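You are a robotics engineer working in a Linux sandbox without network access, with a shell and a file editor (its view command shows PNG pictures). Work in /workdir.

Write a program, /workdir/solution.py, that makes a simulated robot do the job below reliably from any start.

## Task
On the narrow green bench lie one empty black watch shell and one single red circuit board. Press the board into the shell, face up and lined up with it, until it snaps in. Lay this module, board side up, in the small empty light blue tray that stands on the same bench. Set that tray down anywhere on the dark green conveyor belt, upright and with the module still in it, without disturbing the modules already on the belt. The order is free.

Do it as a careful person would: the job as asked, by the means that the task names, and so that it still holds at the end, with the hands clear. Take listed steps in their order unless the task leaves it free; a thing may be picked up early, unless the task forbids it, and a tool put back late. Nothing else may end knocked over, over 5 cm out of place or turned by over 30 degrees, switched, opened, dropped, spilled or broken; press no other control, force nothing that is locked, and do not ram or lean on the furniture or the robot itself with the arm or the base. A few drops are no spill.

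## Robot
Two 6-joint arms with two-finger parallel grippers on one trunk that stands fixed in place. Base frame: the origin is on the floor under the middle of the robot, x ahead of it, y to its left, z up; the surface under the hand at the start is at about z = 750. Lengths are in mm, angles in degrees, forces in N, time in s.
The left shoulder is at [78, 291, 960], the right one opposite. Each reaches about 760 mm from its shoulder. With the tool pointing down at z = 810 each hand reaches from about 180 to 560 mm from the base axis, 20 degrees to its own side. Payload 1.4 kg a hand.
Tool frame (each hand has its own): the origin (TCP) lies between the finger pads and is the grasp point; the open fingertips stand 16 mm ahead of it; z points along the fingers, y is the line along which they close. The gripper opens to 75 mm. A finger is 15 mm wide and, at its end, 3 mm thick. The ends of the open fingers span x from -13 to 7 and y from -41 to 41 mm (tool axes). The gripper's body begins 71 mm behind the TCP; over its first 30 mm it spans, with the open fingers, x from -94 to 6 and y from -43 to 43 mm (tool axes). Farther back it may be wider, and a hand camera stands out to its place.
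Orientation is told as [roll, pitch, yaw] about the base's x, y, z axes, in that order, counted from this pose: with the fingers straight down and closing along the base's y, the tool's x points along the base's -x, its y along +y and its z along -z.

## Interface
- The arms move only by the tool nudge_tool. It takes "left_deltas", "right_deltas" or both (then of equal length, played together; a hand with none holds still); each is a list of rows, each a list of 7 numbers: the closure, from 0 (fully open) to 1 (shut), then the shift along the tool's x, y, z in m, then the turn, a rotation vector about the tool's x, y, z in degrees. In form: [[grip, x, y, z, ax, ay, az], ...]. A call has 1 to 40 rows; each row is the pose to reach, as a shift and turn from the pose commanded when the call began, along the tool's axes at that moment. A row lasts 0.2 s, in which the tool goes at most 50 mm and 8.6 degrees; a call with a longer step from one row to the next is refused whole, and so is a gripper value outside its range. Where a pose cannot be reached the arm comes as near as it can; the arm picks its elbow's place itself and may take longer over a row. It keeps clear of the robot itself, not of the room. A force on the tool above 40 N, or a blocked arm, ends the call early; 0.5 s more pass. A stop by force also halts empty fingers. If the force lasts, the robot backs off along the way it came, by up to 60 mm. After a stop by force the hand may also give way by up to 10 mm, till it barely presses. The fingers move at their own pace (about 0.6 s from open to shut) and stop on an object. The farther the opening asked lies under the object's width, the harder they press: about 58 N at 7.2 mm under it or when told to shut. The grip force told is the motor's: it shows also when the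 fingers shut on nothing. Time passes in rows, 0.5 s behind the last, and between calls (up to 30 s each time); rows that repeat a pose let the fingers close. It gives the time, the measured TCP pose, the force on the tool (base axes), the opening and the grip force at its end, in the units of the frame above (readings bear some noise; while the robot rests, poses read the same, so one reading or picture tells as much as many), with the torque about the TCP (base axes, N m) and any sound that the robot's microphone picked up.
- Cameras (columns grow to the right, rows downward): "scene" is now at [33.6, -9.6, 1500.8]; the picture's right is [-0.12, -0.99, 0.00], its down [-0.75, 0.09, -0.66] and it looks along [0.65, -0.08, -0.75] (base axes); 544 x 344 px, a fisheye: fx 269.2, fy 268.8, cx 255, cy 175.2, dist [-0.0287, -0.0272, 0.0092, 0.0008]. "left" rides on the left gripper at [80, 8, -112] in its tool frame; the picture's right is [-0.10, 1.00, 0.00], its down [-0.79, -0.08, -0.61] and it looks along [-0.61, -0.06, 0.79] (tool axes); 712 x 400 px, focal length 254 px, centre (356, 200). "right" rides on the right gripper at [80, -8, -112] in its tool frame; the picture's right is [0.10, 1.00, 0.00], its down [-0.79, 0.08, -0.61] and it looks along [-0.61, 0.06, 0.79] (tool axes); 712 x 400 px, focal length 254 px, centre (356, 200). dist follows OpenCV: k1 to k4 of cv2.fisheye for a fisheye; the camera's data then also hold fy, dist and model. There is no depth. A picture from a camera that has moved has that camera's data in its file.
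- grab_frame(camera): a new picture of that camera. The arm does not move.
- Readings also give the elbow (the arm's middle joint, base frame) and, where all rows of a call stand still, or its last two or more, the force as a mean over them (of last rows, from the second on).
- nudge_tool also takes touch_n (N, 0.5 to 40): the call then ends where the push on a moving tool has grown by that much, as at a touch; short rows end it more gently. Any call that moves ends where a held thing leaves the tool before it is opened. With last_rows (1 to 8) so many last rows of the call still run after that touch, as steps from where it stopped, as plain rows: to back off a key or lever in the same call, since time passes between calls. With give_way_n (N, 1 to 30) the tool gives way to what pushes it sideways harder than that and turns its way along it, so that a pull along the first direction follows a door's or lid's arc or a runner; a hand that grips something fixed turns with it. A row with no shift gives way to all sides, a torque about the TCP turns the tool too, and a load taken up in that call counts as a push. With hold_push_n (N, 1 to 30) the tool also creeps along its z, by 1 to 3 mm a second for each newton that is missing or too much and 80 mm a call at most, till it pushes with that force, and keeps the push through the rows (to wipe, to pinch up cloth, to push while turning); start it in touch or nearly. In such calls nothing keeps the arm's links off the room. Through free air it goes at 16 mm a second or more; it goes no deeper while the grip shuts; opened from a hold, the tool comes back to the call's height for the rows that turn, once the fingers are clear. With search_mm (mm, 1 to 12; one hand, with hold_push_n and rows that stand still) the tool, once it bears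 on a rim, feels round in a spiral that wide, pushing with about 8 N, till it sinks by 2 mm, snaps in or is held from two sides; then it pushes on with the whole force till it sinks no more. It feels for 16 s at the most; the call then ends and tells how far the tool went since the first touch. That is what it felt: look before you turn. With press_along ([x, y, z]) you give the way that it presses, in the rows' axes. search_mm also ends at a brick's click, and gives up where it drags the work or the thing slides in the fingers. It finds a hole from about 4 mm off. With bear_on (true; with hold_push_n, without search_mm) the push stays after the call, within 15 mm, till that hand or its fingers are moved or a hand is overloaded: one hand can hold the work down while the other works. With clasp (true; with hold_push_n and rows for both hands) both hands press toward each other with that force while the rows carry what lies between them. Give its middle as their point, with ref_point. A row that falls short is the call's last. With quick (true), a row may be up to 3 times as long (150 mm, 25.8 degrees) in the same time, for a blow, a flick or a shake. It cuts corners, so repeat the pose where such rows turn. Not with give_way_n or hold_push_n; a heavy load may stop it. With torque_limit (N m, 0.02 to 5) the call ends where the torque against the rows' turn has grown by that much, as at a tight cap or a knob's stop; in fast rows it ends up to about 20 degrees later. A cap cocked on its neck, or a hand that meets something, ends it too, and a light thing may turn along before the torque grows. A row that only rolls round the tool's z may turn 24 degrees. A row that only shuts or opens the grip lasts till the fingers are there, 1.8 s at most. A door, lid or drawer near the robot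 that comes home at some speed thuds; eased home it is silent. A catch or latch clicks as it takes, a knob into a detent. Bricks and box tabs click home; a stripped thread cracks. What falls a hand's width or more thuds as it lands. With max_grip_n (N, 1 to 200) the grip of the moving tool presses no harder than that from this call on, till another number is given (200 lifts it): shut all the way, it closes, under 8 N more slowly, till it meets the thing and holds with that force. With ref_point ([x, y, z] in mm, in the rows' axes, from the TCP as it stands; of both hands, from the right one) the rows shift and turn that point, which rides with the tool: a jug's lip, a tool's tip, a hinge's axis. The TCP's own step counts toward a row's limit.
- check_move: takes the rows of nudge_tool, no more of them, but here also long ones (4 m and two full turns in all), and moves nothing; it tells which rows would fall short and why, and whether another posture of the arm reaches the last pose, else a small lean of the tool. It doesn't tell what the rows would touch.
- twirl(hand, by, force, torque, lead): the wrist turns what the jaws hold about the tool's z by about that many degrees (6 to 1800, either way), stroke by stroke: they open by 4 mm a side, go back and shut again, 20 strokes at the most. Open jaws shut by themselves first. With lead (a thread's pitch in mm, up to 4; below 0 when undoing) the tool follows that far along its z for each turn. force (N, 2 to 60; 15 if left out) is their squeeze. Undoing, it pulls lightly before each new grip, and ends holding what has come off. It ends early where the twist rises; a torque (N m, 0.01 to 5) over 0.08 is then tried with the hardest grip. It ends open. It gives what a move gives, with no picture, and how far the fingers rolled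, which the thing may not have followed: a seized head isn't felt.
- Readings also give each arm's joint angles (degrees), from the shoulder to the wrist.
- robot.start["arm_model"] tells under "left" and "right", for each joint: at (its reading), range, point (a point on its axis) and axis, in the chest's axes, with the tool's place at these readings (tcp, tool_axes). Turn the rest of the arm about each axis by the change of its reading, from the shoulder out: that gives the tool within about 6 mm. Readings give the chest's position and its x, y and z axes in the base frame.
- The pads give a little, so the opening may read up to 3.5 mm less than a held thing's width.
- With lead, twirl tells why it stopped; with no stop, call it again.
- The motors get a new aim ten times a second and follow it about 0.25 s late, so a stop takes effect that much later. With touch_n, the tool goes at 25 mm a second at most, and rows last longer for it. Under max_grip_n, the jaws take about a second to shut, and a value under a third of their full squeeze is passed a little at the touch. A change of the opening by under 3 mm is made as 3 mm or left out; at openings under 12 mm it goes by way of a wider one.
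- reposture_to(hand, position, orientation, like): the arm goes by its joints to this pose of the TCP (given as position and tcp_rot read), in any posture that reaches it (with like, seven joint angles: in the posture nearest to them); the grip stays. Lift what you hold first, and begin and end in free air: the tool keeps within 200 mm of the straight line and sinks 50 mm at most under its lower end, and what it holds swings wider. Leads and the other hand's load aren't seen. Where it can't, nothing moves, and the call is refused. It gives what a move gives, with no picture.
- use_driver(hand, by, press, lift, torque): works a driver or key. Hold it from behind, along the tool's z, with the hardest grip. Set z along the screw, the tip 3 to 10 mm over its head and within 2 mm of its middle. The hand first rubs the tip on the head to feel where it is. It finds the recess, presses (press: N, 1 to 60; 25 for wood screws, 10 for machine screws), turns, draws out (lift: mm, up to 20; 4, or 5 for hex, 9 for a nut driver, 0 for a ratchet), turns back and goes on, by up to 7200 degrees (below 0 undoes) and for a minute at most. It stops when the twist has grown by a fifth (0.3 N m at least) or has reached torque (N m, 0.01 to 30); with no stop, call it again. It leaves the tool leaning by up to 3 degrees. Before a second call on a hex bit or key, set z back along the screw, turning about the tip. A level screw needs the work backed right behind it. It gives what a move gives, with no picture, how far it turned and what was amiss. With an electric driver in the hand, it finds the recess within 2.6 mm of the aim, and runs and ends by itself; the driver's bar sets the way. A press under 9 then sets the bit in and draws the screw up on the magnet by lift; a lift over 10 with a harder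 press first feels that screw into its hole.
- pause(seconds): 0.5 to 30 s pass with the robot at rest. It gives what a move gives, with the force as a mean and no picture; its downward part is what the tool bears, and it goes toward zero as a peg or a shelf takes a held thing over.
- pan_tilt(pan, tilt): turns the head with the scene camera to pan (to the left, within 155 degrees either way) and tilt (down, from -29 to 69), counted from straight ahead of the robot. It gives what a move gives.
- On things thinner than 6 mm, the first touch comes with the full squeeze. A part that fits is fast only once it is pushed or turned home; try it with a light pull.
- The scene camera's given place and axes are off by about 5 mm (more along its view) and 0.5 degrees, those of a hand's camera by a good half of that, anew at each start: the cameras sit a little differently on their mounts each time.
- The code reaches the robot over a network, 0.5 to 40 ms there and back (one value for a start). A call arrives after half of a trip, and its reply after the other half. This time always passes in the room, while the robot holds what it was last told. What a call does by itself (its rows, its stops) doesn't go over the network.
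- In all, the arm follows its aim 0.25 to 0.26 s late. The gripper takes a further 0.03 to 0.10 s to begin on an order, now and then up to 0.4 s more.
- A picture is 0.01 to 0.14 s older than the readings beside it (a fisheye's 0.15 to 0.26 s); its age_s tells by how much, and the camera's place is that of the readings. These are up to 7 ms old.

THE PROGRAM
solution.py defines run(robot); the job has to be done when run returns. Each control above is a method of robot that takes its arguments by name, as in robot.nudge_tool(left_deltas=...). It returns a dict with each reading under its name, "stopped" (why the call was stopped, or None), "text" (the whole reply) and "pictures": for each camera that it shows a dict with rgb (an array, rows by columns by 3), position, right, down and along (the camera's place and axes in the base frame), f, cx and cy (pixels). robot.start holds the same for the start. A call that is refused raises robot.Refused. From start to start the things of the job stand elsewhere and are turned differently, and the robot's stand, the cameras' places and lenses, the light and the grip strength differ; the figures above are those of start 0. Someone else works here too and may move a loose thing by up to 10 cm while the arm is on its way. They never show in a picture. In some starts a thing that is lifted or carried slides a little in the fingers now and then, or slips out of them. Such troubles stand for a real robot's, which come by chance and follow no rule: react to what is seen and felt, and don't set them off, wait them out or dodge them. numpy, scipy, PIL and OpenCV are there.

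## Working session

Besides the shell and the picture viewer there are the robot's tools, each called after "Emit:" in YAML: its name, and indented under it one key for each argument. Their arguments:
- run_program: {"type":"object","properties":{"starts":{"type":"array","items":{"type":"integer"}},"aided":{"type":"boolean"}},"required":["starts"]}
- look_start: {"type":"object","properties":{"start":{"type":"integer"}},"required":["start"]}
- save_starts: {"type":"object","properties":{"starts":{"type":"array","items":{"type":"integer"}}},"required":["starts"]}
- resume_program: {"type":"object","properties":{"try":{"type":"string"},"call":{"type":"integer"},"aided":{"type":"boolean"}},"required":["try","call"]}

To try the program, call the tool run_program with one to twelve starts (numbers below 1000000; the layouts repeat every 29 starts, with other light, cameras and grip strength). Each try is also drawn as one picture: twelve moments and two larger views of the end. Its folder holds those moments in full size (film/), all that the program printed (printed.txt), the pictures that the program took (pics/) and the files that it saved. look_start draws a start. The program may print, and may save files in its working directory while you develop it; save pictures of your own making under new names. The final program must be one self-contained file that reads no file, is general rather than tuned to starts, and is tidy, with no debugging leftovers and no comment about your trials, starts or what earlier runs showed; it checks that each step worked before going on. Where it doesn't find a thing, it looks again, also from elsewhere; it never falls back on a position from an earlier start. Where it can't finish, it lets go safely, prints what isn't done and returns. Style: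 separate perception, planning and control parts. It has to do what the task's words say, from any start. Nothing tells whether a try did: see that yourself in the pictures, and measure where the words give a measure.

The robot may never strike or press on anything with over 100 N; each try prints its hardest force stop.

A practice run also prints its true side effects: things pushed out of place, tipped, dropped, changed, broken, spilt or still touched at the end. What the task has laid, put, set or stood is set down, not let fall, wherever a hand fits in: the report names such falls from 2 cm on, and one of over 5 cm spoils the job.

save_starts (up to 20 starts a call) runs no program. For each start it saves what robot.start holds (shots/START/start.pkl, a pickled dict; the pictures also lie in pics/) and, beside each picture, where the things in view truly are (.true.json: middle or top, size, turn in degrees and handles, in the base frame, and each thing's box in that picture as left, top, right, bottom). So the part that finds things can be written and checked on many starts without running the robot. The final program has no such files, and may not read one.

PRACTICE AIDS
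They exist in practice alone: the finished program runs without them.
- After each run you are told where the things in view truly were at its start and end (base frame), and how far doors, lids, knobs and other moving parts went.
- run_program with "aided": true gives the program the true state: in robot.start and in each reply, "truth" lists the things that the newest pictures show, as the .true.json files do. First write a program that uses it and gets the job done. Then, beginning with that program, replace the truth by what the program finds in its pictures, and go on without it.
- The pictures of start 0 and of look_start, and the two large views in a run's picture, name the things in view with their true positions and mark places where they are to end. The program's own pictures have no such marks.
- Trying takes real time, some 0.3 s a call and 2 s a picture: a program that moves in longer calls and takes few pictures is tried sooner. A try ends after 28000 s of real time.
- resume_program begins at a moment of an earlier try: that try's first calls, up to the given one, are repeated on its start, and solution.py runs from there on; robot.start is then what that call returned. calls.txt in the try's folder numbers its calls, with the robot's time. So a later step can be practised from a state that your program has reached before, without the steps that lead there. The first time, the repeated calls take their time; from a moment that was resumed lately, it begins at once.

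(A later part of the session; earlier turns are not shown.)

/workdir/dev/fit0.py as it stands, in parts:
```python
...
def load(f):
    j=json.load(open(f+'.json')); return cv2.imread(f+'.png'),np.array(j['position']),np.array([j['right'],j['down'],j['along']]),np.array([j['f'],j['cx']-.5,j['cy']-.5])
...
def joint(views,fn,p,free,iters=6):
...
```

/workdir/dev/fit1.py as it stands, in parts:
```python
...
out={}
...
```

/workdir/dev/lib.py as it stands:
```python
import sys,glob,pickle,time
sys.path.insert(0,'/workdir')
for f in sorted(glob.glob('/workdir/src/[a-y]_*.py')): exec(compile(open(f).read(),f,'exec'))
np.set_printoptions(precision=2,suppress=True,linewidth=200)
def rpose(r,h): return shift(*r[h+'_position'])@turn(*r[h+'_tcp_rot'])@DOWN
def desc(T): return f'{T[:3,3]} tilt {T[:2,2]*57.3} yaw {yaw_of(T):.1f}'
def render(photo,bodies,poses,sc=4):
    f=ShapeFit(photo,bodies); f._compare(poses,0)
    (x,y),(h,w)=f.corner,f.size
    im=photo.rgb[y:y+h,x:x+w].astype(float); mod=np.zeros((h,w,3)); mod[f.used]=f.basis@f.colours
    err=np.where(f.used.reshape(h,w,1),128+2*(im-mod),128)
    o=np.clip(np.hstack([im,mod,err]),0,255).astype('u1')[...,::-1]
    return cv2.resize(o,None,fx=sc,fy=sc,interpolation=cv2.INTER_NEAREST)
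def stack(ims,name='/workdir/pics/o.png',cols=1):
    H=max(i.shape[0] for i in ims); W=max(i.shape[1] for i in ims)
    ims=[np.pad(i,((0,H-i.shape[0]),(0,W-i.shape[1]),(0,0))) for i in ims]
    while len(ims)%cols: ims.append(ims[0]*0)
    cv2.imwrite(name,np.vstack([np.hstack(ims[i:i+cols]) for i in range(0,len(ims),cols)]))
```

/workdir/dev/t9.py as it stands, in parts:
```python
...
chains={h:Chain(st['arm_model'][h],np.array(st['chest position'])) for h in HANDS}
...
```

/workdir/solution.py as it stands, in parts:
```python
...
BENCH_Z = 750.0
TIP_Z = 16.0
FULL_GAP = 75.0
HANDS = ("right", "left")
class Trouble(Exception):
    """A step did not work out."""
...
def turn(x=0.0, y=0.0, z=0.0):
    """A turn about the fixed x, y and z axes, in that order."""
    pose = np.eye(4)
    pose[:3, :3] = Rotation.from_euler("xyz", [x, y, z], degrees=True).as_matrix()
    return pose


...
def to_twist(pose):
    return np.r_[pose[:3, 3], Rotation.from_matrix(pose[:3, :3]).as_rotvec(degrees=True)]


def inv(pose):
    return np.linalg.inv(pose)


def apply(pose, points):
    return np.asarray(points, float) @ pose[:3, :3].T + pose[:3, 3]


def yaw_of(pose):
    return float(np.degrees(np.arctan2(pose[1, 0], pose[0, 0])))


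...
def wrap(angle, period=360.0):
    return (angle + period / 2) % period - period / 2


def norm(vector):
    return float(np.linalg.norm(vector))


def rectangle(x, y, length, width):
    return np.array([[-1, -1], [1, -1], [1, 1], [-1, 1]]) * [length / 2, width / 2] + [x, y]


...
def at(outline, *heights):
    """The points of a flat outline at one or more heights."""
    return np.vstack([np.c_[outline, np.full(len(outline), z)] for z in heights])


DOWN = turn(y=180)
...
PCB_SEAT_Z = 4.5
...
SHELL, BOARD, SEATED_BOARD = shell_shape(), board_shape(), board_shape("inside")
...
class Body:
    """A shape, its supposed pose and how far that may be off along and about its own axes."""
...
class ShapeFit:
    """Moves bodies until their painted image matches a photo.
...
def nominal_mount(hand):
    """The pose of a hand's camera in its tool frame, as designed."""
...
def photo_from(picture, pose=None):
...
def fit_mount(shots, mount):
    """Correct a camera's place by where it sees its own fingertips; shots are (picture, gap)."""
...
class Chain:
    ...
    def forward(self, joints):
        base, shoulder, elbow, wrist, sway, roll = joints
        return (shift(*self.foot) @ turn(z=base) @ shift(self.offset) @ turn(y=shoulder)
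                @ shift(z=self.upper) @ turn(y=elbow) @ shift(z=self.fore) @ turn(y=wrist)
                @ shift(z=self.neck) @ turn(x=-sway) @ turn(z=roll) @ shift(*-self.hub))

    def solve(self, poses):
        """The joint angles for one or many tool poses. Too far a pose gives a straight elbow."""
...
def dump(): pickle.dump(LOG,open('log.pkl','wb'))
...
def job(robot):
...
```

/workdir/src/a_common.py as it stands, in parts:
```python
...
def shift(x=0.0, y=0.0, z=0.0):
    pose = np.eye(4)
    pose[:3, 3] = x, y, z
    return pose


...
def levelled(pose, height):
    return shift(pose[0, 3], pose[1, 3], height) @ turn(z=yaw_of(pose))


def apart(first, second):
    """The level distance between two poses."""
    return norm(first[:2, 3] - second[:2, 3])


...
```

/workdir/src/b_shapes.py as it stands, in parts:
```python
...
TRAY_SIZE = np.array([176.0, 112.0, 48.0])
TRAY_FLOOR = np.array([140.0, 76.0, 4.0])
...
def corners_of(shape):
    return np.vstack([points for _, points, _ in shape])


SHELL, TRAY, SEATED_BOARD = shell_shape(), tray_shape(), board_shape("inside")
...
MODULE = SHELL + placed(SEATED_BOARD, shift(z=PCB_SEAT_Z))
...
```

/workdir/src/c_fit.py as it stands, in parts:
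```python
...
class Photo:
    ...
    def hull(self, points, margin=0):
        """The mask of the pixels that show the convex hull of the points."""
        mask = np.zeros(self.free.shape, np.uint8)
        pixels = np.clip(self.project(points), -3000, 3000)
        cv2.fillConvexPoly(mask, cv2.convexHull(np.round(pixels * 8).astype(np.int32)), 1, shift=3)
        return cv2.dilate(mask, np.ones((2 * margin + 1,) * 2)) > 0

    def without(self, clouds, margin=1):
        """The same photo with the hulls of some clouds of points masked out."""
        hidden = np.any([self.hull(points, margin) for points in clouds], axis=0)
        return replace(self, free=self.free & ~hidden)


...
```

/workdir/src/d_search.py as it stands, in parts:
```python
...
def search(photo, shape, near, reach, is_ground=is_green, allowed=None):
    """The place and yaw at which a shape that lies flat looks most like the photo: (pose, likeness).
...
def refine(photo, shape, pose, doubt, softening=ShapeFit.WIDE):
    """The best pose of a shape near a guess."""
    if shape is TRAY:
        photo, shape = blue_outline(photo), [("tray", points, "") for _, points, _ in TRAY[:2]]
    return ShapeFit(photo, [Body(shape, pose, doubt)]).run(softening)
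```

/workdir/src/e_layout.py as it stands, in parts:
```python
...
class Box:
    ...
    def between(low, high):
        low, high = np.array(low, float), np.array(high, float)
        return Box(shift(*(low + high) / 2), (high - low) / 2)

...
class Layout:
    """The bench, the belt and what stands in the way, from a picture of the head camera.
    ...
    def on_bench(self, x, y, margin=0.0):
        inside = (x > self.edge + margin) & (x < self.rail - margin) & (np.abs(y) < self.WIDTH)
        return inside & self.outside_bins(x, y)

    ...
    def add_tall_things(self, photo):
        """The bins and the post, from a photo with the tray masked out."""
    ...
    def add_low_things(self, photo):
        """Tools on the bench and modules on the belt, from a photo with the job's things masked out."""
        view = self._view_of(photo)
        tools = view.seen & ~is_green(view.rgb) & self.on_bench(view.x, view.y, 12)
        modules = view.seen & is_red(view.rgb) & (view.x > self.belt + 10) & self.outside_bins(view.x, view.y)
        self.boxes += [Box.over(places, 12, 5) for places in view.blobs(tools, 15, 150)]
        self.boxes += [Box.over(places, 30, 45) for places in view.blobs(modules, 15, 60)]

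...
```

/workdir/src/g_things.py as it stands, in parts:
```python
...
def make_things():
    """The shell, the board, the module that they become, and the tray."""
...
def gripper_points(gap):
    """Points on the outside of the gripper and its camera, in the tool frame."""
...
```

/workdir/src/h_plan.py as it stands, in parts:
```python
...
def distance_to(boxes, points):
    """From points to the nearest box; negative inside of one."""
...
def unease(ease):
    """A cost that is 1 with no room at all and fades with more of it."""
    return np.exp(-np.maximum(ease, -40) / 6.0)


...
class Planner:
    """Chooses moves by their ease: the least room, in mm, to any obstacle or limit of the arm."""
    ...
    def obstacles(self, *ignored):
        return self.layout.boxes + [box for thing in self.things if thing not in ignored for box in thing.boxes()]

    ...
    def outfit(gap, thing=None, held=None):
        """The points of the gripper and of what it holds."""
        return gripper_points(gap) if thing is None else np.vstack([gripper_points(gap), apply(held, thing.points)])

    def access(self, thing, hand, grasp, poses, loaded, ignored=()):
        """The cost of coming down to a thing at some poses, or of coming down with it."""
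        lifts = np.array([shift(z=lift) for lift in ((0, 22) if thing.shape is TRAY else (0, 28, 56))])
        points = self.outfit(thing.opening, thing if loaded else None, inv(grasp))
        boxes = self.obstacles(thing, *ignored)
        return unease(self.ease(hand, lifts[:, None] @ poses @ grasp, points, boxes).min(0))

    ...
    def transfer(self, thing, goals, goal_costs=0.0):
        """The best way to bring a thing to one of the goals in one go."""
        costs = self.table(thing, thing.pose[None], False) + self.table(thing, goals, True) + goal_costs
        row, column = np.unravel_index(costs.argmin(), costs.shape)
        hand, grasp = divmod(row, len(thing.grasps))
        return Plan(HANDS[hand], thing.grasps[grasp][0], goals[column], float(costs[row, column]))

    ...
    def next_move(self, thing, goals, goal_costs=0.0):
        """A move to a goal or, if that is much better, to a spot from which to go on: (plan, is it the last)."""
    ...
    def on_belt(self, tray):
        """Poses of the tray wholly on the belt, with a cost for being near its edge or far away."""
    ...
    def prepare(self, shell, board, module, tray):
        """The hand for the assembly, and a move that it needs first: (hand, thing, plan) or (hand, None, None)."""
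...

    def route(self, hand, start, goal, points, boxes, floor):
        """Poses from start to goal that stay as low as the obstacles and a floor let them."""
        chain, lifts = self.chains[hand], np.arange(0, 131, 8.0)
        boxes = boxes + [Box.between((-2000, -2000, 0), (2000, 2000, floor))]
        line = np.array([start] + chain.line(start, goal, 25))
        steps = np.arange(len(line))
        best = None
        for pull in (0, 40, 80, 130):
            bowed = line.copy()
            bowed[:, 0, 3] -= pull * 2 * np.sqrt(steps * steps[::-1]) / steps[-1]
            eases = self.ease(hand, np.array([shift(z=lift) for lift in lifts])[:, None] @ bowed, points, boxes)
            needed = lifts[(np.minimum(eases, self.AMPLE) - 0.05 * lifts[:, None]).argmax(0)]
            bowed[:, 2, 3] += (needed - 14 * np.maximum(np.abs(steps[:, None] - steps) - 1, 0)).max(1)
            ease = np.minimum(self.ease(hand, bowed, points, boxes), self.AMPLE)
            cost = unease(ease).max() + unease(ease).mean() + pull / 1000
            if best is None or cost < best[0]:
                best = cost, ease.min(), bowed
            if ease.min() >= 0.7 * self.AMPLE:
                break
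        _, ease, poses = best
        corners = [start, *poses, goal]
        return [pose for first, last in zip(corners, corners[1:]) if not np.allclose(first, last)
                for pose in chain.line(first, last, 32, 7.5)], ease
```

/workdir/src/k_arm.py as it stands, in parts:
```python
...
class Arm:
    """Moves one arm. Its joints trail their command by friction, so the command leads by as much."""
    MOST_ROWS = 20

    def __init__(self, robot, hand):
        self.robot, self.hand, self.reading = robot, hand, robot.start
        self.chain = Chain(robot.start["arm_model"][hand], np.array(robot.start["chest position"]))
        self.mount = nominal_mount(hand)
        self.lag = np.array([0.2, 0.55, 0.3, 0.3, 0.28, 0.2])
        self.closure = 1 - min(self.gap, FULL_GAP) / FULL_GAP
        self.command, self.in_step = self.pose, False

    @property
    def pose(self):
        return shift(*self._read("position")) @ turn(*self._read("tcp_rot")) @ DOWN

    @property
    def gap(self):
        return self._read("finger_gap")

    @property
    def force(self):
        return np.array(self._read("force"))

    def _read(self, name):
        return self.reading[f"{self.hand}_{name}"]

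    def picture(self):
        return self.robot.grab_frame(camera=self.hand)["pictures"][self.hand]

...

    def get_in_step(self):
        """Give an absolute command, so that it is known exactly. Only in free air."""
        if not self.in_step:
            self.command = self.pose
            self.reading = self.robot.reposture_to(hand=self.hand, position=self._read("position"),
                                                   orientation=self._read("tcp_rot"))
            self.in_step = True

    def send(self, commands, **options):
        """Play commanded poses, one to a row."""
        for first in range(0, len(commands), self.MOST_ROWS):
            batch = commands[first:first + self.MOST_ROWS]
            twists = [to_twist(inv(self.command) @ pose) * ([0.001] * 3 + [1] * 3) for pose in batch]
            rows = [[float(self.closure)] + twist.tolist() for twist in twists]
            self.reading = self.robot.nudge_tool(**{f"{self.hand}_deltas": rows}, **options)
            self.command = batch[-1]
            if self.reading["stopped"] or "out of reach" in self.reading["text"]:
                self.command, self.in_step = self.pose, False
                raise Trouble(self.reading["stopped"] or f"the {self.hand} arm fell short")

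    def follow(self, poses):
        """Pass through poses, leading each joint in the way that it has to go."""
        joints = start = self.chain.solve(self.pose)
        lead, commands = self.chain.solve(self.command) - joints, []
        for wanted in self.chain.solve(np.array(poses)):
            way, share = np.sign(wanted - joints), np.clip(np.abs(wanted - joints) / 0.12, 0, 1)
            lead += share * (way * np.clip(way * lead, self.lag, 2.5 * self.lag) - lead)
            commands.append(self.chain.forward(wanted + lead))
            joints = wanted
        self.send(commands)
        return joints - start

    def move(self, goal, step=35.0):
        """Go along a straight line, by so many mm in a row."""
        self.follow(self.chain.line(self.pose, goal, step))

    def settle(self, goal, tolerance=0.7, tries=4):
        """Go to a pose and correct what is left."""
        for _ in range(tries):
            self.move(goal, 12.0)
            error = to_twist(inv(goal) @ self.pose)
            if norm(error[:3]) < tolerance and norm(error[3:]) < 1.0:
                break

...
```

```bash
cd /workdir; export OMP_NUM_THREADS=1; python3 - <<'E'
p='src/h_plan.py'; s=open(p).read()
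s=s.replace("pull * np.sin(np.pi * steps / steps[-1]) ** 0.5","pull * 2 * np.sqrt(steps * steps[::-1]) / steps[-1]")
open(p,'w').write(s)
E
python3 dev/t9.py
```

```text
0  ins r 0.06 pick 0.00 press 0.01; m>l1(306,186,165) 0.26 e20 t>l5(619,30,50) 0.17 e12 1
1  shell(283,-3,-101)>l(326,30,-59) 0.23 e20; ins r 0.02 pick 0.01 press 0.06; m>l0(320,151,7) 0.17 e20 t>l1(650,90,170) 0.38 e7 2
2  ins r 0.06 pick 0.06 press 0.00; m>r0(326,-90,-59) 0.34 e20 m>r1(377,72,-100) 0.27 e14 t>l11(661,60,-130) 0.38 e3 1
3  shell(471,-196,157)>r(409,-270,89) 0.51 e20; ins r 0.00 pick 0.07 press 0.00; m>r0(420,16,144) 0.14 e15 t>r5(640,-90,100) 0.17 e13 2
4  shell(363,-24,12)>l(325,-30,0) 0.37 e18; ins r 0.07 pick 0.01 press 0.04; m>l0(347,94,43) 0.19 e17 t>l3(631,60,80) 0.17 e9 2
5  shell(303,-119,-121)>r(276,-180,119) 0.46 e12; ins r 0.00 pick 0.13 press 0.00; m>r0(329,29,99) 0.14 e16 t>l5(619,30,50) 0.13 e14 2
6  shell(381,-60,163)>r(276,0,-29) 0.27 e20; ins r 0.01 pick 0.00 press 0.00; m>l0(327,180,-81) 0.15 e20 t>l5(623,0,40) 0.24 e-4 2
7  shell(316,-192,-156)>r(276,-210,-59) 0.19 e20; ins r 0.00 pick 0.00 press 0.00; m>r0(318,-37,102) 0.14 e20 t>r3(612,-120,119) 0.12 e12 2
8  ins r 0.03 pick 0.01 press 0.02; m>l1(411,164,70) 0.26 e20 t>l9(632,60,-100) 0.18 e7 1
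9  shell(404,-81,-118)>r(326,-90,29) 0.29 e20; ins r 0.02 pick 0.00 press 0.00; m>l0(374,173,-115) 0.19 e20 t>l3(624,0,80) 0.35 e10 2
10  shell(329,-41,40)>r(326,-90,119) 0.22 e20; ins r 0.01 pick 0.01 press 0.00; m>r0(398,90,154) 0.16 e12 t>r5(632,-30,100) 0.25 e11 2
11  ins r 0.19 pick 0.01 press 0.05; m>l1(409,184,140) 0.28 e20 t>r11(632,-30,-80) 0.32 e11 1
12  shell(349,-36,-165)>l(276,-90,-59) 0.41 e17; ins r 0.00 pick 0.00 press 0.03; m>r1(292,111,-80) 0.26 e19 t>l11(619,30,-130) 0.13 e15 2
13  ins r 0.11 pick 0.01 press 0.05; m>r0(326,-60,29) 0.33 e13 m>l0(429,233,-80) 0.16 e20 t>l3(632,60,80) 0.29 e-7 1
14  shell(478,-65,-13)>r(325,-90,29) 0.81 e7; ins r 0.02 pick 0.01 press 0.00; m>l0(373,236,-111) 0.19 e20 t>l3(631,60,80) 0.19 e-1 2
15  ins r 0.01 pick 0.01 press 0.05; m>r0(325,-60,29) 0.22 e20 m>l0(392,106,-18) 0.16 e19 t>l1(649,90,170) 0.37 e7 1
16  shell(469,-11,116)>r(325,30,-59) 0.45 e14; ins r 0.02 pick 0.01 press 0.06; m>l0(413,267,-117) 0.17 e20 t>l3(631,60,80) 0.19 e-15 1
17  ins r 0.02 pick 0.01 press 0.00; m>l0(315,209,15) 0.17 e17 t>l3(632,60,80) 0.21 e-7 1
18  ins r 0.00 pick 0.00 press 0.00; m>r0(276,-90,29) 0.21 e20 m>l0(296,198,-103) 0.15 e20 t>l9(582,0,-100) 0.24 e12 1
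19  shell(457,51,-99)>l(326,30,-59) 0.36 e16; ins r 0.02 pick 0.02 press 0.06; m>l0(410,204,-82) 0.17 e20 t>l5(669,90,50) 0.22 e9 2
20  shell(278,-5,-144)>l(276,0,-59) 0.22 e20; ins r 0.02 pick 0.00 press 0.05; m>l0(325,176,-76) 0.16 e20 t>l5(619,30,50) 0.13 e12 2
21  shell(283,-88,-173)>r(326,-90,29) 0.32 e20; ins r 0.02 pick 0.00 press 0.00; m>l0(335,123,-76) 0.19 e19 t>r8(610,-90,-89) 0.39 e10 2
22  ins r 0.22 pick 0.02 press 0.02; m>l1(369,313,-102) 0.25 e20 t>l3(625,120,89) 0.16 e-4 1
23  shell(459,-64,174)>r(408,-240,89) 0.78 e15; ins r 0.00 pick 0.43 press 0.00; m>r0(343,14,83) 0.14 e12 t>l5(660,60,50) 0.38 e7 2
24  shell(385,-45,17)>r(325,-90,29) 0.25 e20; ins r 0.02 pick 0.01 press 0.00; m>l0(425,177,-91) 0.19 e18 t>l9(631,60,-100) 0.23 e11 2
25  ins r 0.01 pick 0.01 press 0.05; m>r1(382,81,-139) 0.39 e8 t>l9(632,60,-100) 0.16 e13 1
26  shell(371,-42,22)>r(325,-90,29) 0.25 e20; ins r 0.02 pick 0.01 press 0.00; m>l0(391,271,-130) 0.19 e13 t>l3(631,60,80) 0.19 e-15 1
27  ins r 0.09 pick 0.01 press 0.06; m>r0(359,-30,119) 0.40 e14 m>l1(359,170,158) 0.27 e17 t>r9(612,-90,-59) 0.16 e11 1
28  shell(413,-73,8)>r(276,-90,29) 0.22 e20; ins r 0.01 pick 0.00 press 0.00; m>l0(338,214,-84) 0.15 e20 t>l5(623,0,40) 0.25 e-7 2
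```

```bash
cd /workdir; export OMP_NUM_THREADS=1; python3 - <<'E'
p='src/h_plan.py'; s=open(p).read()
a=s.index("    def route(")
s=s[:a]+'''    def route(self, hand, start, goal, points, boxes, floor):
        """Poses from start to goal that stay as low as the obstacles and a floor let them: (poses, ease).

        Where the straight way is tight, it takes one that bends toward the robot.
        """
        chain = self.chains[hand]
        boxes = boxes + [Box.between((-2000, -2000, 0), (2000, 2000, floor))]
        line = [start] + chain.line(start, goal, 25)
        ways = [(line, 0.0)]
        for pull in (0, 40, 90):
            for share in (0.5, 0.2, 0.8, 0.0, 1.0):
                bend = line[round(share * (len(line) - 1))].copy()
                bend[0, 3] = min(start[0, 3], goal[0, 3]) - pull
                ways.append(([start] + chain.line(start, bend, 25) + chain.line(bend, goal, 25), 0.03 + pull / 500))
        best = None
        for way, cost in ways:
            if best is None or cost < best[0]:
                poses, ease = self._lifted(hand, np.array(way), points, boxes)
                cost += unease(ease).max() + unease(ease).mean()
                if best is None or cost < best[0]:
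                    best = cost, poses, ease.min()
        corners = [start, *best[1], goal]
        return [pose for first, last in zip(corners, corners[1:])
                for pose in chain.line(first, last, 32, 7.5) if not np.allclose(first, last)], best[2]

    def _lifted(self, hand, poses, points, boxes):
        """The poses of a way, each raised as far as it or its neighbours need, and their ease."""
        lifts, steps = np.arange(0, 131, 6.0), np.arange(len(poses))
        eases = self.ease(hand, np.array([shift(z=lift) for lift in lifts])[:, None] @ poses, points, boxes)
        needed = lifts[(np.minimum(eases, self.AMPLE) - 0.05 * lifts[:, None]).argmax(0)]
        poses[:, 2, 3] += (needed - 14 * np.abs(steps[:, None] - steps)).max(1)
        return poses, self.ease(hand, poses, points, boxes)
'''
open(p,'w').write(s)
E
python3 dev/t9.py | sed -E 's/.* (t>.*)/\1/' | paste - - -
```

```text
t>l5(619,30,50) 0.17 e15 1	t>l1(650,90,170) 0.38 e6 2	t>l11(661,60,-130) 0.38 e6 2
t>r5(640,-90,100) 0.17 e13 2	t>l3(631,60,80) 0.17 e14 2	t>l5(619,30,50) 0.13 e15 2
t>l5(623,0,40) 0.24 e10 2	t>r3(612,-120,119) 0.12 e18 2	t>l9(632,60,-100) 0.18 e11 1
t>l3(624,0,80) 0.35 e10 2	t>r5(632,-30,100) 0.25 e11 2	t>r11(632,-30,-80) 0.32 e11 1
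t>l11(619,30,-130) 0.13 e15 2	t>l3(632,60,80) 0.29 e7 2	t>l3(631,60,80) 0.19 e12 2
t>l1(649,90,170) 0.37 e6 2	t>l3(631,60,80) 0.19 e4 2	t>l3(632,60,80) 0.21 e12 1
t>l9(582,0,-100) 0.24 e13 2	t>l5(669,90,50) 0.22 e10 2	t>l5(619,30,50) 0.13 e15 2
t>r8(610,-90,-89) 0.39 e10 2	t>l3(625,120,89) 0.16 e13 1	t>l5(660,60,50) 0.38 e7 2
t>l9(631,60,-100) 0.23 e11 2	t>l9(632,60,-100) 0.16 e14 1	t>l3(631,60,80) 0.19 e11 2
t>r9(612,-90,-59) 0.16 e12 2	t>l5(623,0,40) 0.25 e10 2	
```

```bash
cd /workdir; export OMP_NUM_THREADS=1; python3 - <<'E'
p='src/k_arm.py'; s=open(p).read()
s=s.replace('''    MOST_ROWS = 20
''','''    MOST_ROWS = 20
    FRICTION_LAG = np.array([0.2, 0.55, 0.3, 0.3, 0.28, 0.2])
    STIFFNESS = np.array([80.0, 80.0, 80.0, 10.0, 10.0, 10.0]) * np.radians(1) ** 2 * 1000
''')
s=s.replace('''        self.mount = nominal_mount(hand)
        self.lag = np.array([0.2, 0.55, 0.3, 0.3, 0.28, 0.2])
''','''        self.mount, self.calibrated, self.snaps = nominal_mount(hand), False, 0
''')
s=s.replace('''    @property
    def force(self):
        return np.array(self._read("force"))

''','')
s=s.replace('''    def get_in_step(self):''','''    def calibrate(self):
        """Find the camera's place from pictures of the fingertips. Only in free air."""
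        shots = []
        for gap in (62, 45, 29):
            self.grip(gap)
            shots.append((self.picture(), self.gap))
        mount = fit_mount(shots, self.mount)
        if mount is not None:
            self.mount, self.calibrated = mount, True

    def get_in_step(self):''')
s=s.replace('''            self.command = batch[-1]
''','''            self.command = batch[-1]
            self.snaps += any("snap" in line for line in self.reading["text"].splitlines() if "heard" in line)
''')
s=s.replace("joints = start = self.chain.solve(self.pose)","joints = self.chain.solve(self.pose)")
s=s.replace("        return joints - start\n","")
s=s.replace("self.lag, 2.5 * self.lag","self.FRICTION_LAG, 2.5 * self.FRICTION_LAG")
a=s.index("    def settle(")
s=s[:a]+'''    def _ramp(self, joints, rows=3):
        first = self.chain.solve(self.command)
        self.send([self.chain.forward(first + (joints - first) * (row + 1) / rows) for row in range(rows)])

    def _slopes(self, held, axes):
        """How a frame on the tool shifts and turns along some axes, for a degree of each joint."""
        joints = self.chain.solve(self.pose)
        origin = shift(*(self.pose @ held)[:3, 3]) @ shift(*-axes[:3, 3]) @ axes
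        back = inv(self.chain.forward(joints) @ held) @ origin
        return np.array([to_twist(inv(origin) @ self.chain.forward(joints + 0.1 * probe) @ held @ back) / 0.1
                         for probe in np.eye(6)]).T

    def creep(self, down, held, goal):
        """Sink a little with shoulder and elbow, and steer a held frame toward a goal with the wrist.

        No heavy joint has to turn back for this, so none sticks or jumps.
        """
        slopes, sideways = self._slopes(held, goal), [0, 1, 5]
        error = -to_twist(inv(goal) @ self.pose @ held)[sideways]
        change = np.zeros(6)
        change[1:3] = np.linalg.lstsq(slopes[:3, 1:3], [0, 0, -down], rcond=None)[0]
        change[3:] = np.clip(0.7 * np.linalg.solve(slopes[sideways, 3:], error), -0.8, 0.8)
        command = self.chain.solve(self.command)
        lead, way = command - self.chain.solve(self.pose), np.sign(change)
        least = self.FRICTION_LAG * [0, 1, 1, 0.5, 0.5, 0.5]
        slack = way * np.maximum(least - way * lead, 0) * np.clip(np.abs(change) / 0.12, 0, 1)
        self._ramp(command + change + slack)

    def touch_down(self, most):
        """Go on downward in small steps until the hand no longer follows. False if it touched nothing."""
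        sag = self.pose[2, 3] - self.command[2, 3]
        for _ in range(int(most / 2.5)):
            self.send([shift(z=-1.25 * row) @ self.command for row in (1, 2)])
            if self.pose[2, 3] - self.command[2, 3] - sag > 3.5:
                return True
        return False

    def push_until_snap(self, most):
        """Press straight down with the fingertips, harder and harder, and ease off again."""
        per_newton = -self._slopes(shift(z=TIP_Z), np.eye(4))[2] / self.STIFFNESS
        relaxed, snaps = self.chain.solve(self.command), self.snaps
        for force in np.arange(3.0, most, 3.0):
            self._ramp(relaxed + force * per_newton)
            if self.snaps > snaps:
                break
        self._ramp(relaxed, rows=6)

    def grip(self, gap, force=200):
        self.closure = float(np.clip(1 - gap / FULL_GAP, 0, 1))
        self.send([self.command], max_grip_n=force)
'''
s=s.replace('''        origin = shift(*(self.pose @ held)[:3, 3]) @ shift(*-axes[:3, 3]) @ axes
        back = inv(self.chain.forward(joints) @ held) @ origin
        return np.array([to_twist(inv(origin) @ self.chain.forward(joints + 0.1 * probe) @ held @ back) / 0.1
''','''        origin = shift(*(self.pose @ held - axes)[:3, 3]) @ axes
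        riding = inv(self.chain.forward(joints)) @ origin
        return np.array([to_twist(inv(origin) @ self.chain.forward(joints + 0.1 * probe) @ riding) / 0.1
''')
open(p,'w').write(s)
E
cat > src/i_scene.py <<'E'


# --------------------------------------------------------------------------------------
# Perception: where the things are
# --------------------------------------------------------------------------------------

LIKE_ENOUGH = 0.68
ROUGH, CLOSE, IN_HAND, TRACKED = (6, 6, 12, 4, 4, 8), (4, 4, 4, 2, 2, 4), (3, 3, 3, 4, 4, 4), (2, 2, 1, 0.4, 0.4, 1)


def same_end(pose, former):
    """Of the two poses in which the tray looks the same, the one like its former pose."""
    return pose @ turn(z=180) if abs(wrap(yaw_of(pose) - yaw_of(former))) > 90 else pose


def clouds_of(shape, pose):
    """The clouds of points whose hulls hide what a board or module hides, with its wires."""
    wires = [at(rectangle(-6, 16, 8, 12), 3, 7), at(rectangle(19, 1, 10, 10), 3, 7)]
    return [apply(pose, points) for points in [layer[1] for layer in shape] + wires]


def is_seated(offset):
    """Whether the board lies in the shell's pocket, from its twist away from where it snaps in."""
    return norm(offset[:2]) < 1.6 and offset[2] < 3.4 and norm(offset[3:5]) < 7 and abs(offset[5]) < 4


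class Scene:
    """What is known of the things of the job."""

    def __init__(self):
        self.things = self.shell, self.board, self.module, self.tray = make_things()
        self.layout, self.snapped = None, False

    def in_play(self):
        return [self.tray, self.module] if self.snapped else [self.tray, self.board, self.shell]

    def in_tray(self, thing):
        if thing is self.tray or thing.pose is None or self.tray.pose is None:
            return False
        return (np.abs((inv(self.tray.pose) @ thing.pose)[:2, 3]) < TRAY_FLOOR[:2] / 2 + 5).all()

    def board_on_shell(self):
        if self.board.pose is None or self.shell.pose is None:
            return False
        points = np.vstack([self.board.points, [0, 0, 4]])
        return distance_to(self.shell.boxes(), apply(self.board.pose, points)).min() < 1

    def tray_on_belt(self):
        base = apply(self.tray.pose, at(rectangle(0, 0, *TRAY_FLOOR[:2] + 8), 0))
        return base[:, 0].min() > self.layout.belt + 6

    def ground_under(self, thing):
        return is_blue if self.in_tray(thing) else is_green

    def survey(self, photo):
        """Find everything in a picture of the whole bench. Gives the things that are not in it."""
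        first = self.layout is None
        layout = Layout(photo) if first else self.layout
        middle, missing = np.array([(layout.edge + layout.rail) / 2, 0, BENCH_Z]), []
        for thing in self.in_play():
            pose = self._find(photo, thing, layout, middle)
            if pose is not None:
                unmoved = thing is not self.tray and thing.pose is not None and apart(pose, thing.pose) < 12
                thing.pose = shift(*pose[:3, 3]) @ turn(z=yaw_of(thing.pose if unmoved else pose))
                if thing is self.tray and first:
                    layout.add_tall_things(photo.without([apply(pose, thing.points)], 3))
                if not (thing is self.tray and self.snapped):
                    photo = photo.without([apply(pose, corners_of(thing.shape))], 2)
            elif not (thing is self.shell and self.board_on_shell()):
                missing.append(thing)
                if thing is self.tray:
                    return missing
        if first:
            layout.add_low_things(photo)
            self.layout = layout
        return missing

    def _find(self, photo, thing, layout, middle):
        if thing is self.tray:
            pose, _ = search(photo, TRAY, middle + [100, 0, 0], (230, layout.WIDTH), allowed=layout.outside_bins)
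            pose, likeness = search(photo, TRAY, pose[:3, 3], 30)
            return pose if likeness > LIKE_ENOUGH else None
        if thing is self.module:
            pose, likeness = search(photo, MODULE, self.tray.pose[:3, 3] + [0, 0, TRAY_FLOOR[2]], 70, is_blue,
                                    lambda x, y: distance_to([Box(self.tray.pose, TRAY_FLOOR / 2)],
                                                             np.dstack([x, y, 0 * x + BENCH_Z])) < 5)
            if likeness > LIKE_ENOUGH:
                return pose
            photo = photo.without([apply(self.tray.pose, corners_of(TRAY))], 2)
        pose, likeness = search(photo, thing.shape, middle, (160, layout.WIDTH),
                                allowed=lambda x, y: layout.on_bench(x, y, -30) & (x > layout.edge))
        return pose if likeness > LIKE_ENOUGH else None

    def spot(self, photo, thing, near):
        """Look for a thing on the bench in a hand's picture. True if it is there."""
        others = [apply(other.pose, other.points) for other in self.in_play()
                  if other is not thing and other.pose is not None]
        pose, likeness = search(photo.without(others, 8) if others else photo, thing.shape, near, 130,
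                                allowed=self.layout.on_bench)
        if likeness > LIKE_ENOUGH:
            thing.pose = pose
        return likeness > LIKE_ENOUGH

    def check(self, photo, load):
        """Make sure that nothing that the head camera sees has been moved."""
        lying = [thing for thing in self.in_play() if thing is not load and not self.in_tray(thing)]
        if not self.snapped and load is not self.board and self.board_on_shell():
            lying.remove(self.shell)
        for thing in lying:
            outline = photo.hull(apply(thing.pose, corners_of(thing.shape)), 2)
            if photo.free[outline].mean() < (0.6 if thing is self.tray else 0.95):
                continue
            others = [apply(other.pose, corners_of(other.shape)) for other in lying if other is not thing]
            pose, likeness = search(photo.without(others) if others else photo, thing.shape, thing.pose[:3, 3], 60)
            if likeness < 0.6 or apart(pose, thing.pose) > 28:
                raise Trouble(f"the {thing.name} is no longer where it was")

    def locate(self, photo, thing):
        """The exact pose of a thing in a hand's picture. It has to lie about as it was thought to."""
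        pose, likeness = search(photo, thing.shape, thing.pose[:3, 3], 45, self.ground_under(thing))
        if likeness < 0.6 or apart(pose, thing.pose) > 35:
            raise Trouble(f"the {thing.name} is not under the hand")
        pose = refine(photo, thing.shape, same_end(pose, thing.pose) if thing is self.tray else pose, ROUGH).pose
        if abs(wrap(yaw_of(pose) - yaw_of(thing.pose))) > 20:
            thing.pose = thing.pose @ turn(z=yaw_of(pose) - yaw_of(thing.pose))
            raise Trouble(f"the {thing.name} is turned another way")
        return pose
E
cat > src/m_job.py <<'E'


# --------------------------------------------------------------------------------------
# Control: handling the things
# --------------------------------------------------------------------------------------

class Worker:
    """Looks, picks up, sets down, inserts and presses, with one arm at a time."""
    HEAD_POSES = ((0, 58), (14, 52), (-14, 64))
    OVER_TRAY = BENCH_Z + TRAY_SIZE[2] + 4

    def __init__(self, robot):
        self.robot, self.scene = robot, Scene()
        self.arms = {hand: Arm(robot, hand) for hand in HANDS}
        self.arm, self.load, self.held = None, None, None

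    @property
    def planner(self):
        return Planner({hand: arm.chain for hand, arm in self.arms.items()}, self.scene.layout, self.scene.in_play())

    # Getting about

    def travel(self, goal, *ignored):
        """Take the working arm to a tool pose: high when it is empty, low when it carries something."""
        arm, planner = self.arm, self.planner
        poses, ease = planner.route(arm.hand, arm.pose, goal, planner.outfit(arm.gap, self.load, self.held),
                                    planner.obstacles(self.load, *ignored), BENCH_Z if self.load else self.OVER_TRAY)
        if ease < -8:
            raise Trouble(f"there is no free way for the {arm.hand} arm")
        if poses:
            arm.follow(poses)

    def hover(self, tool, lifts):
        planner = self.planner
        points = planner.outfit(self.arm.gap, self.load, self.held)
        self.travel(planner.hover(self.arm.hand, tool, points, planner.obstacles(self.load), lifts))

    def park(self, arm):
        side = 1 if arm.hand == "left" else -1
        pose, self.arm = shift(200, 460 * side, 960) @ turn(z=30 * side) @ DOWN, arm
        if norm((arm.pose - pose)[:3, 3]) > 30:
            arm.get_in_step()
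            self.travel(pose) if self.scene.layout else arm.move(pose)

    def use(self, hand):
        """Work with this hand, with the other one out of the way."""
        for other in self.arms.values():
            if other.hand != hand:
                self.park(other)
        self.arm = self.arms[hand]
        self.arm.get_in_step()
        return self.arm

    # Looking

    def head_photo(self):
        """The head camera's picture with the arms, and what they carry, masked out."""
        photo = photo_from(self.robot.grab_frame(camera="scene")["pictures"]["scene"])
        cube, clouds = at(rectangle(0, 0, 70, 70), -35, 35), []
        for arm in self.arms.values():
            shoulder, elbow, wrist, hub, axis = arm.chain.links(arm.chain.solve(arm.pose))
            links = [(shoulder, elbow), (elbow, wrist), (wrist, hub, hub + 56 * axis, arm.pose[:3, 3] / 3 + hub * 2 / 3)]
            clouds += [np.vstack([cube + place for place in link]) for link in links]
            clouds.append(apply(arm.pose, gripper_points(arm.gap)))
        if self.load:
            clouds.append(apply(self.arm.pose @ self.held, self.load.points))
        return photo.without(clouds, 5)

    def survey(self):
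        """Find all the things, with the head from several sides and then, if need be, with the hands."""
        for arm in self.arms.values():
            self.park(arm)
        for pan, tilt in self.HEAD_POSES:
            self.robot.pan_tilt(pan=pan, tilt=tilt)
            missing = self.scene.survey(self.head_photo())
            if not missing:
                return
        for thing in missing:
            if self.scene.layout is None or not self.scan_for(thing):
                raise Trouble(f"the {thing.name} is nowhere to be seen")

    def scan_for(self, thing):
        layout = self.scene.layout
        for y in (-220, -80, 80, 220):
            arm = self.use("right" if y < 0 else "left")
            for x in (layout.edge + 60, layout.edge + 150):
                self.travel(shift(x, y, 860) @ turn(y=-20) @ DOWN)
                if self.scene.spot(arm.photo(), thing, np.array([x + 30, y, BENCH_Z])):
                    return True
        return False

    def approach(self, thing, grasp, gap):
        """Bring the empty hand over a thing, and give the thing's exact pose."""
        arm = self.arm
        arm.grip(gap)
        self.hover(thing.pose @ grasp, (68, 56, 44, 32))
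        self.scene.check(self.head_photo(), None)
        if not arm.calibrated and thing is not self.scene.tray:
            arm.calibrate()
            arm.grip(gap)
        return self.scene.locate(arm.photo(), thing)

    def look_at_load(self, doubt=IN_HAND, softening=ShapeFit.WIDE):
        """See how the load sits in the fingers now. Gives the photo, with a small load masked out."""
        photo = self.arm.photo()
        pose = refine(photo, self.load.shape, self.arm.pose @ self.held, doubt, softening).pose
        self.held = inv(self.arm.pose) @ pose
        return photo.without(clouds_of(self.load.shape, pose))

    # Picking up and setting down

    def pick(self, thing, hand, grasp):
        arm = self.use(hand)
        pose = self.approach(thing, grasp, thing.opening)
        for lift, step in ((30, 12), (0, 6)) if thing is self.scene.tray else ((28, 12), (11, 5), (0, 3)):
            arm.move(pose @ shift(z=lift) @ grasp, step)
            pose = refine(arm.photo(), thing.shape, pose, CLOSE).pose
        miss = to_twist(inv(pose @ grasp) @ arm.pose)
        if norm(miss[:2]) > thing.play / 3 or miss[2] < -thing.play / 6:
            raise Trouble(f"the fingers did not get round the {thing.name}")
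        arm.grip(0, thing.squeeze)
        self.load, self.held = thing, inv(arm.pose) @ pose
        if not self.is_holding():
            raise Trouble(f"the fingers missed the {thing.name}")
        arm.move(shift(z=20) @ arm.pose, 7)
        self.look_at_load()
        if not self.is_holding() or abs((self.held @ grasp)[2, 3]) > 9:
            raise Trouble(f"the {thing.name} did not come up with the hand")

    def is_holding(self):
        return self.load is not None and self.arm.closure == 1 and 0.25 < self.arm.gap / self.load.width < 1.6

    def set_down(self, goal):
        arm, thing = self.arm, self.load
        arm.move(shift(z=8) @ goal @ inv(self.held), 8)
        arm.touch_down(28)
        self.let_go()
        thing.pose = levelled(arm.pose @ self.held, goal[2, 3])
        arm.move(shift(z=26) @ arm.pose, 9)

    def let_go(self):
        thing, self.load = self.load, None
        self.arm.grip(thing.opening)

    def carry(self, thing, plan):
        """Bring a thing to a place on the bench or the belt."""
        self.pick(thing, plan.hand, plan.grasp)
        self.travel(shift(z=22) @ plan.goal @ inv(self.held))
        self.scene.check(self.head_photo(), thing)
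        self.look_at_load()
        self.set_down(plan.goal)

    def lay_in_tray(self, plan):
        module, tray = self.scene.module, self.scene.tray
        self.pick(module, plan.hand, plan.grasp)
        self.scene.check(self.head_photo(), module)
        self.travel(shift(z=58) @ plan.goal @ inv(self.held))
        place = inv(tray.pose) @ plan.goal
        pose = self.scene.locate(self.look_at_load(), tray)
        self.arm.move(pose @ shift(z=54) @ place @ inv(self.held), 10)
        self.arm.move(pose @ shift(z=26) @ place @ inv(self.held), 10)
        self.set_down(refine(self.look_at_load(), TRAY, pose, TRACKED).pose @ place)
        module.pose = plan.goal

    # Assembling

    def insert(self):
        """Lower the board in the hand into the shell's pocket and let go of it."""
        arm, scene = self.arm, self.scene
        self.travel(scene.shell.pose @ Planner.VIEWING @ inv(self.held))
        scene.check(self.head_photo(), scene.board)
        shell = scene.locate(self.look_at_load(), scene.shell)
        for attempt in range(8):
            if attempt % 3 == 0:
                arm.move(shell @ Planner.VIEWING @ inv(self.held), 10)
                shell = refine(self.look_at_load(), SHELL, shell, CLOSE).pose
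            shell, seated = self.lower_into(shell)
            if seated:
                self.let_go()
                scene.board.pose = scene.shell.pose
                arm.move(shift(z=22) @ arm.pose, 6)
                return
            arm.move(shift(z=12) @ arm.pose, 4)
        raise Trouble("the board does not go into the shell")

    def lower_into(self, shell):
        """One try: steer while sinking, wait over the rim until all is in line, then go in."""
        arm, pushed = self.arm, 0.0
        arm.move(shell @ shift(z=26) @ SEATING @ inv(self.held), 8)
        arm.move(shell @ shift(z=16) @ SEATING @ inv(self.held), 3)
        for _ in range(18):
            photo = self.look_at_load((1, 1, 1, 1, 1, 1), (1, 0, 0))
            shell = refine(photo, SHELL, shell, TRACKED, ShapeFit.NARROW).pose
            board = self.held @ inv(SEATING)
            offset = to_twist(inv(shell) @ arm.pose @ board)
            in_line = norm(offset[:2]) < 0.55 and abs(offset[5]) < 1.2
            if is_seated(offset) and (offset[2] < 1.6 or pushed > 8):
                return shell, True
            if pushed > 11 or (offset[2] < 7.6 and pushed > 5 and not is_seated(offset) and norm(offset[:2]) > 1.2):
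                break
            if pushed or in_line and offset[2] < 11:
                down = 2.5
                pushed += down
            else:
                down = float(np.clip(offset[2] - 9.5, 0, 2.5)) if offset[2] > 8 else 0.0
            arm.creep(down, board, shell)
        return shell, False

    def press(self):
        """Press the board home, if it lies in the pocket. False if it lies askew."""
        scene, module = self.scene, self.scene.module
        module.pose = scene.board.pose
        plan = self.planner.press(module, scene.shell, scene.board)
        arm = self.use(plan.hand)
        shell = self.approach(module, plan.grasp, 48)
        arm.move(shell @ shift(z=28) @ plan.grasp, 12)
        shell, board = ShapeFit(arm.photo(), [Body(SHELL, shell, CLOSE),
                                              Body(SEATED_BOARD, shell @ shift(z=PCB_SEAT_Z + 1), IN_HAND)]).run().poses
        if not is_seated(to_twist(inv(shell @ shift(z=PCB_SEAT_Z)) @ board)):
            return False
        arm.grip(0)
        arm.move(shell @ shift(z=11) @ plan.grasp, 4)
        snaps = arm.snaps
        if not arm.touch_down(22):
            raise Trouble("the fingers found nothing to press")
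        arm.push_until_snap(34)
        scene.snapped = arm.snaps > snaps
        arm.move(shift(z=24) @ arm.pose, 6)
        if not scene.snapped:
            raise Trouble("the board did not snap in")
        return True

    # When something has gone wrong

    def recover(self):
        """Set down what is still in the hand, and get the hand up and clear."""
        arm = self.arm
        if arm is None:
            return
        if self.load and not self.is_holding():
            self.let_go()
        if not arm.in_step:
            arm.send([shift(z=lift) @ arm.command for lift in (6, 12, 18)])
            arm.get_in_step()
        if self.load:
            self.look_at_load()
            self.load.pose = levelled(arm.pose @ self.held, BENCH_Z)
            spots, detour = self.planner.spots(self.load)
            spot = spots[(self.planner.access(self.load, arm.hand, inv(self.held), spots, True) + detour).argmin()]
            self.travel(shift(z=22) @ spot @ inv(self.held))
            self.set_down(spot)


# --------------------------------------------------------------------------------------
# Control: the job
# --------------------------------------------------------------------------------------

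class Job:
    """Takes the next step that the scene calls for, and looks afresh after any trouble."""
    MOST_STEPS = 30
    MOST_TROUBLES = 10

    def __init__(self, robot):
        self.worker, self.troubles = Worker(robot), (Trouble, robot.Refused)
        self.scene, self.module_laid, self.must_survey = self.worker.scene, False, True

    def left_to_do(self):
        scene = self.scene
        loaded = scene.snapped and scene.in_tray(scene.module)
        return [step for step, done in (("press the board into the shell", scene.snapped),
                                        ("lay the module in the tray", loaded),
                                        ("set the tray on the belt", loaded and scene.tray_on_belt())) if not done]

    def assemble(self):
        worker, scene = self.worker, self.scene
        if scene.board_on_shell():
            if not worker.press():
                worker.carry(scene.board, worker.planner.transfer(scene.board, *worker.planner.spots(scene.board)))
            return
        hand, thing, plan = worker.planner.prepare(*scene.things)
        if thing:
            worker.carry(thing, plan)
        else:
            worker.pick(scene.board, hand, scene.board.grasps[0][0])
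            worker.insert()

    def load_tray(self):
        worker, scene = self.worker, self.scene
        plan, last = worker.planner.next_move(scene.module, *worker.planner.in_tray(scene.module, scene.tray))
        if scene.in_tray(scene.module) and (plan.cost > 1.2 or not last):
            self.module_laid = True
        elif last:
            worker.lay_in_tray(plan)
            self.module_laid = self.must_survey = True
        else:
            worker.carry(scene.module, plan)

    def deliver(self):
        worker, scene = self.worker, self.scene
        plan, _ = worker.planner.next_move(scene.tray, *worker.planner.on_belt(scene.tray))
        scene.module.pose = None
        self.must_survey = True
        worker.carry(scene.tray, plan)

    def step(self):
        """One step further. True when all is done."""
        scene = self.scene
        if self.must_survey:
            self.worker.survey()
            self.must_survey = False
            self.module_laid = self.module_laid and scene.in_tray(scene.module)
        if not scene.snapped:
            self.assemble()
        elif not self.module_laid:
            self.load_tray()
        elif not scene.tray_on_belt():
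            self.deliver()
        else:
            return True
        return False

    def work(self):
        troubles = 0
        for _ in range(self.MOST_STEPS):
            try:
                if self.step():
                    print("Done: the tray stands on the belt with the module in it.")
                    return
            except self.troubles as trouble:
                print(f"Trouble: {trouble}")
                self.must_survey, troubles = True, troubles + 1
                self.clear_up()
                if troubles >= self.MOST_TROUBLES:
                    break
        print("Not done: " + "; ".join(self.left_to_do() or ["make sure that all is in place"]) + ".")

    def clear_up(self):
        for _ in range(3):
            try:
                self.worker.recover()
                return
            except self.troubles as trouble:
                print(f"Trouble while clearing up: {trouble}")


def run(robot):
    Job(robot).work()
E
cat > dev/trace.py <<'E'


# ---- dev tracing (not part of the final program)
import pickle as _pk, time as _tm, traceback as _tb
np.set_printoptions(precision=2,suppress=True,linewidth=220)
_LOG=[]; _R=None
def _d(T): return '(%.1f,%.1f,%.1f t%.1f,%.1f y%.1f)'%(*T[:3,3],*(T[:2,2]*57.3),yaw_of(T))
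class _Spy:
    def __init__(s,robot): s.robot=robot; s.start=s.last=robot.start; s.n=0; s.Refused=robot.Refused; s.seen={}
    def __getattr__(s,name):
        def f(**kw):
            r=getattr(s.robot,name)(**kw); s.n+=1
            if name=='grab_frame':
                for t in r.get('truth',[]):
                    if 'centre' in t and ('glued' in t['name'] or 'light blue' in t['name']): s.seen[t['name'][-6:]]=t
            else:
                s.last=r
                extra=[l for l in r['text'].split('\n') if not l.startswith(('t:','left_','right_','chest','head','stops so','right joints allow','left joints allow'))]
                if extra: print('   !!',s.n,name,extra)
            return r
        return f
    def tr(s): return ' '.join('%s%s/%d/%d'%(k[-3:],[int(v) for v in t['centre']],t['yaw'],t['tilt']) for k,t in s.seen.items())
def _wrap(owner,name,before=None,after=None):
    f=globals()[name] if owner is None else getattr(owner,name)
    def g(*a,**k):
        if before: before(*a,**k)
        r=f(*a,**k)
        if after: after(r,*a,**k)
        return r
    if owner is None: globals()[name]=g
    else: setattr(owner,name,g)
def _sn(sh): return {id(SHELL):'shell',id(BOARD):'board',id(MODULE):'module',id(TRAY):'tray'}.get(id(sh),'?')
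def _ref(r,ph,sh,pose,doubt,*a):
    _LOG.append((_R.n,_sn(sh),_pk.dumps((ph.pose,ph.focal,ph.centre,np.packbits(ph.free))),pose,r.pose,doubt))
    if doubt not in (TRACKED,(1,1,1,1,1,1)) or sh is TRAY: print('    fit',_R.n,_sn(sh),_d(r.pose),'moved',to_twist(inv(pose)@r.pose).round(1),'m%.2f'%r.misfit)
    else: _ref.m=r.misfit
_wrap(None,'refine',after=_ref)
_wrap(None,'search',after=lambda r,ph,sh,*a,**k:print('    search',_R.n,'hand' if ph.dist is None else 'head',_sn(sh),_d(r[0]),'l%.2f'%r[1]))
_wrap(None,'fit_mount',after=lambda r,s,m:print('    mount',None if r is None else (r-m)[:3,3]))
_seat=is_seated; _lastoff=[None]
def is_seated(o):
    if o is not _lastoff[0]: print('      off',_R.n,o,'m%.2f'%getattr(_ref,'m',0))
    _lastoff[0]=o; return _seat(o)
for _n in ('survey','pick','set_down','insert','lower_into','press','lay_in_tray','recover','carry'):
    _wrap(Worker,_n,before=lambda s,*a,_n=_n:print('>>',_R.n,'t%.0f'%_R.last['t'],_n,*[x.name if isinstance(x,Thing) else x if isinstance(x,str) else '%s %s c%.2f'%(x.hand,_d(x.goal),x.cost) if isinstance(x,Plan) else '' for x in a],_R.tr() if _n!='lower_into' else ''))
_wrap(Planner,'route',after=lambda r,s,h,a,b,*x:print('    route',h,_d(b),len(r[0]),'e%.0f'%r[1]) if r[1]<14 else None)
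_wrap(Arm,'grip',after=lambda r,s,g,*a:print('    shut',_R.n,s.gap) if g==0 else None)
_wrap(Arm,'touch_down',before=lambda s,m:setattr(s,'_z',s.pose[2,3]),after=lambda r,s,m:print('    touch',r,'%.1f'%(s._z-s.pose[2,3]),s._read('force')))
_wrap(Arm,'_ramp',after=lambda r,s,*a,**k:print('    push',s.pose[:3,3],s._read('force')) if s.gap<3 else None)
def run(robot):
    global _R
    _R=_Spy(robot); t0=_tm.process_time()
    try: Job(_R).work()
    except Exception: print(_tb.format_exc())
    finally: print('calls',_R.n,'t',_R.last['t'],'cpu %.0f'%(_tm.process_time()-t0)); _pk.dump(_LOG,open('log.pkl','wb'))
E
cat > mk.sh <<'E'
#!/bin/bash
cd /workdir; if [ "$1" = final ]; then cat src/[a-y]_*.py > solution.py; else cat src/[a-y]_*.py dev/trace.py $2 > solution.py; fi; python3 -c "import solution"
E
chmod +x mk.sh; ./mk.sh
```

```text
(no output)
```

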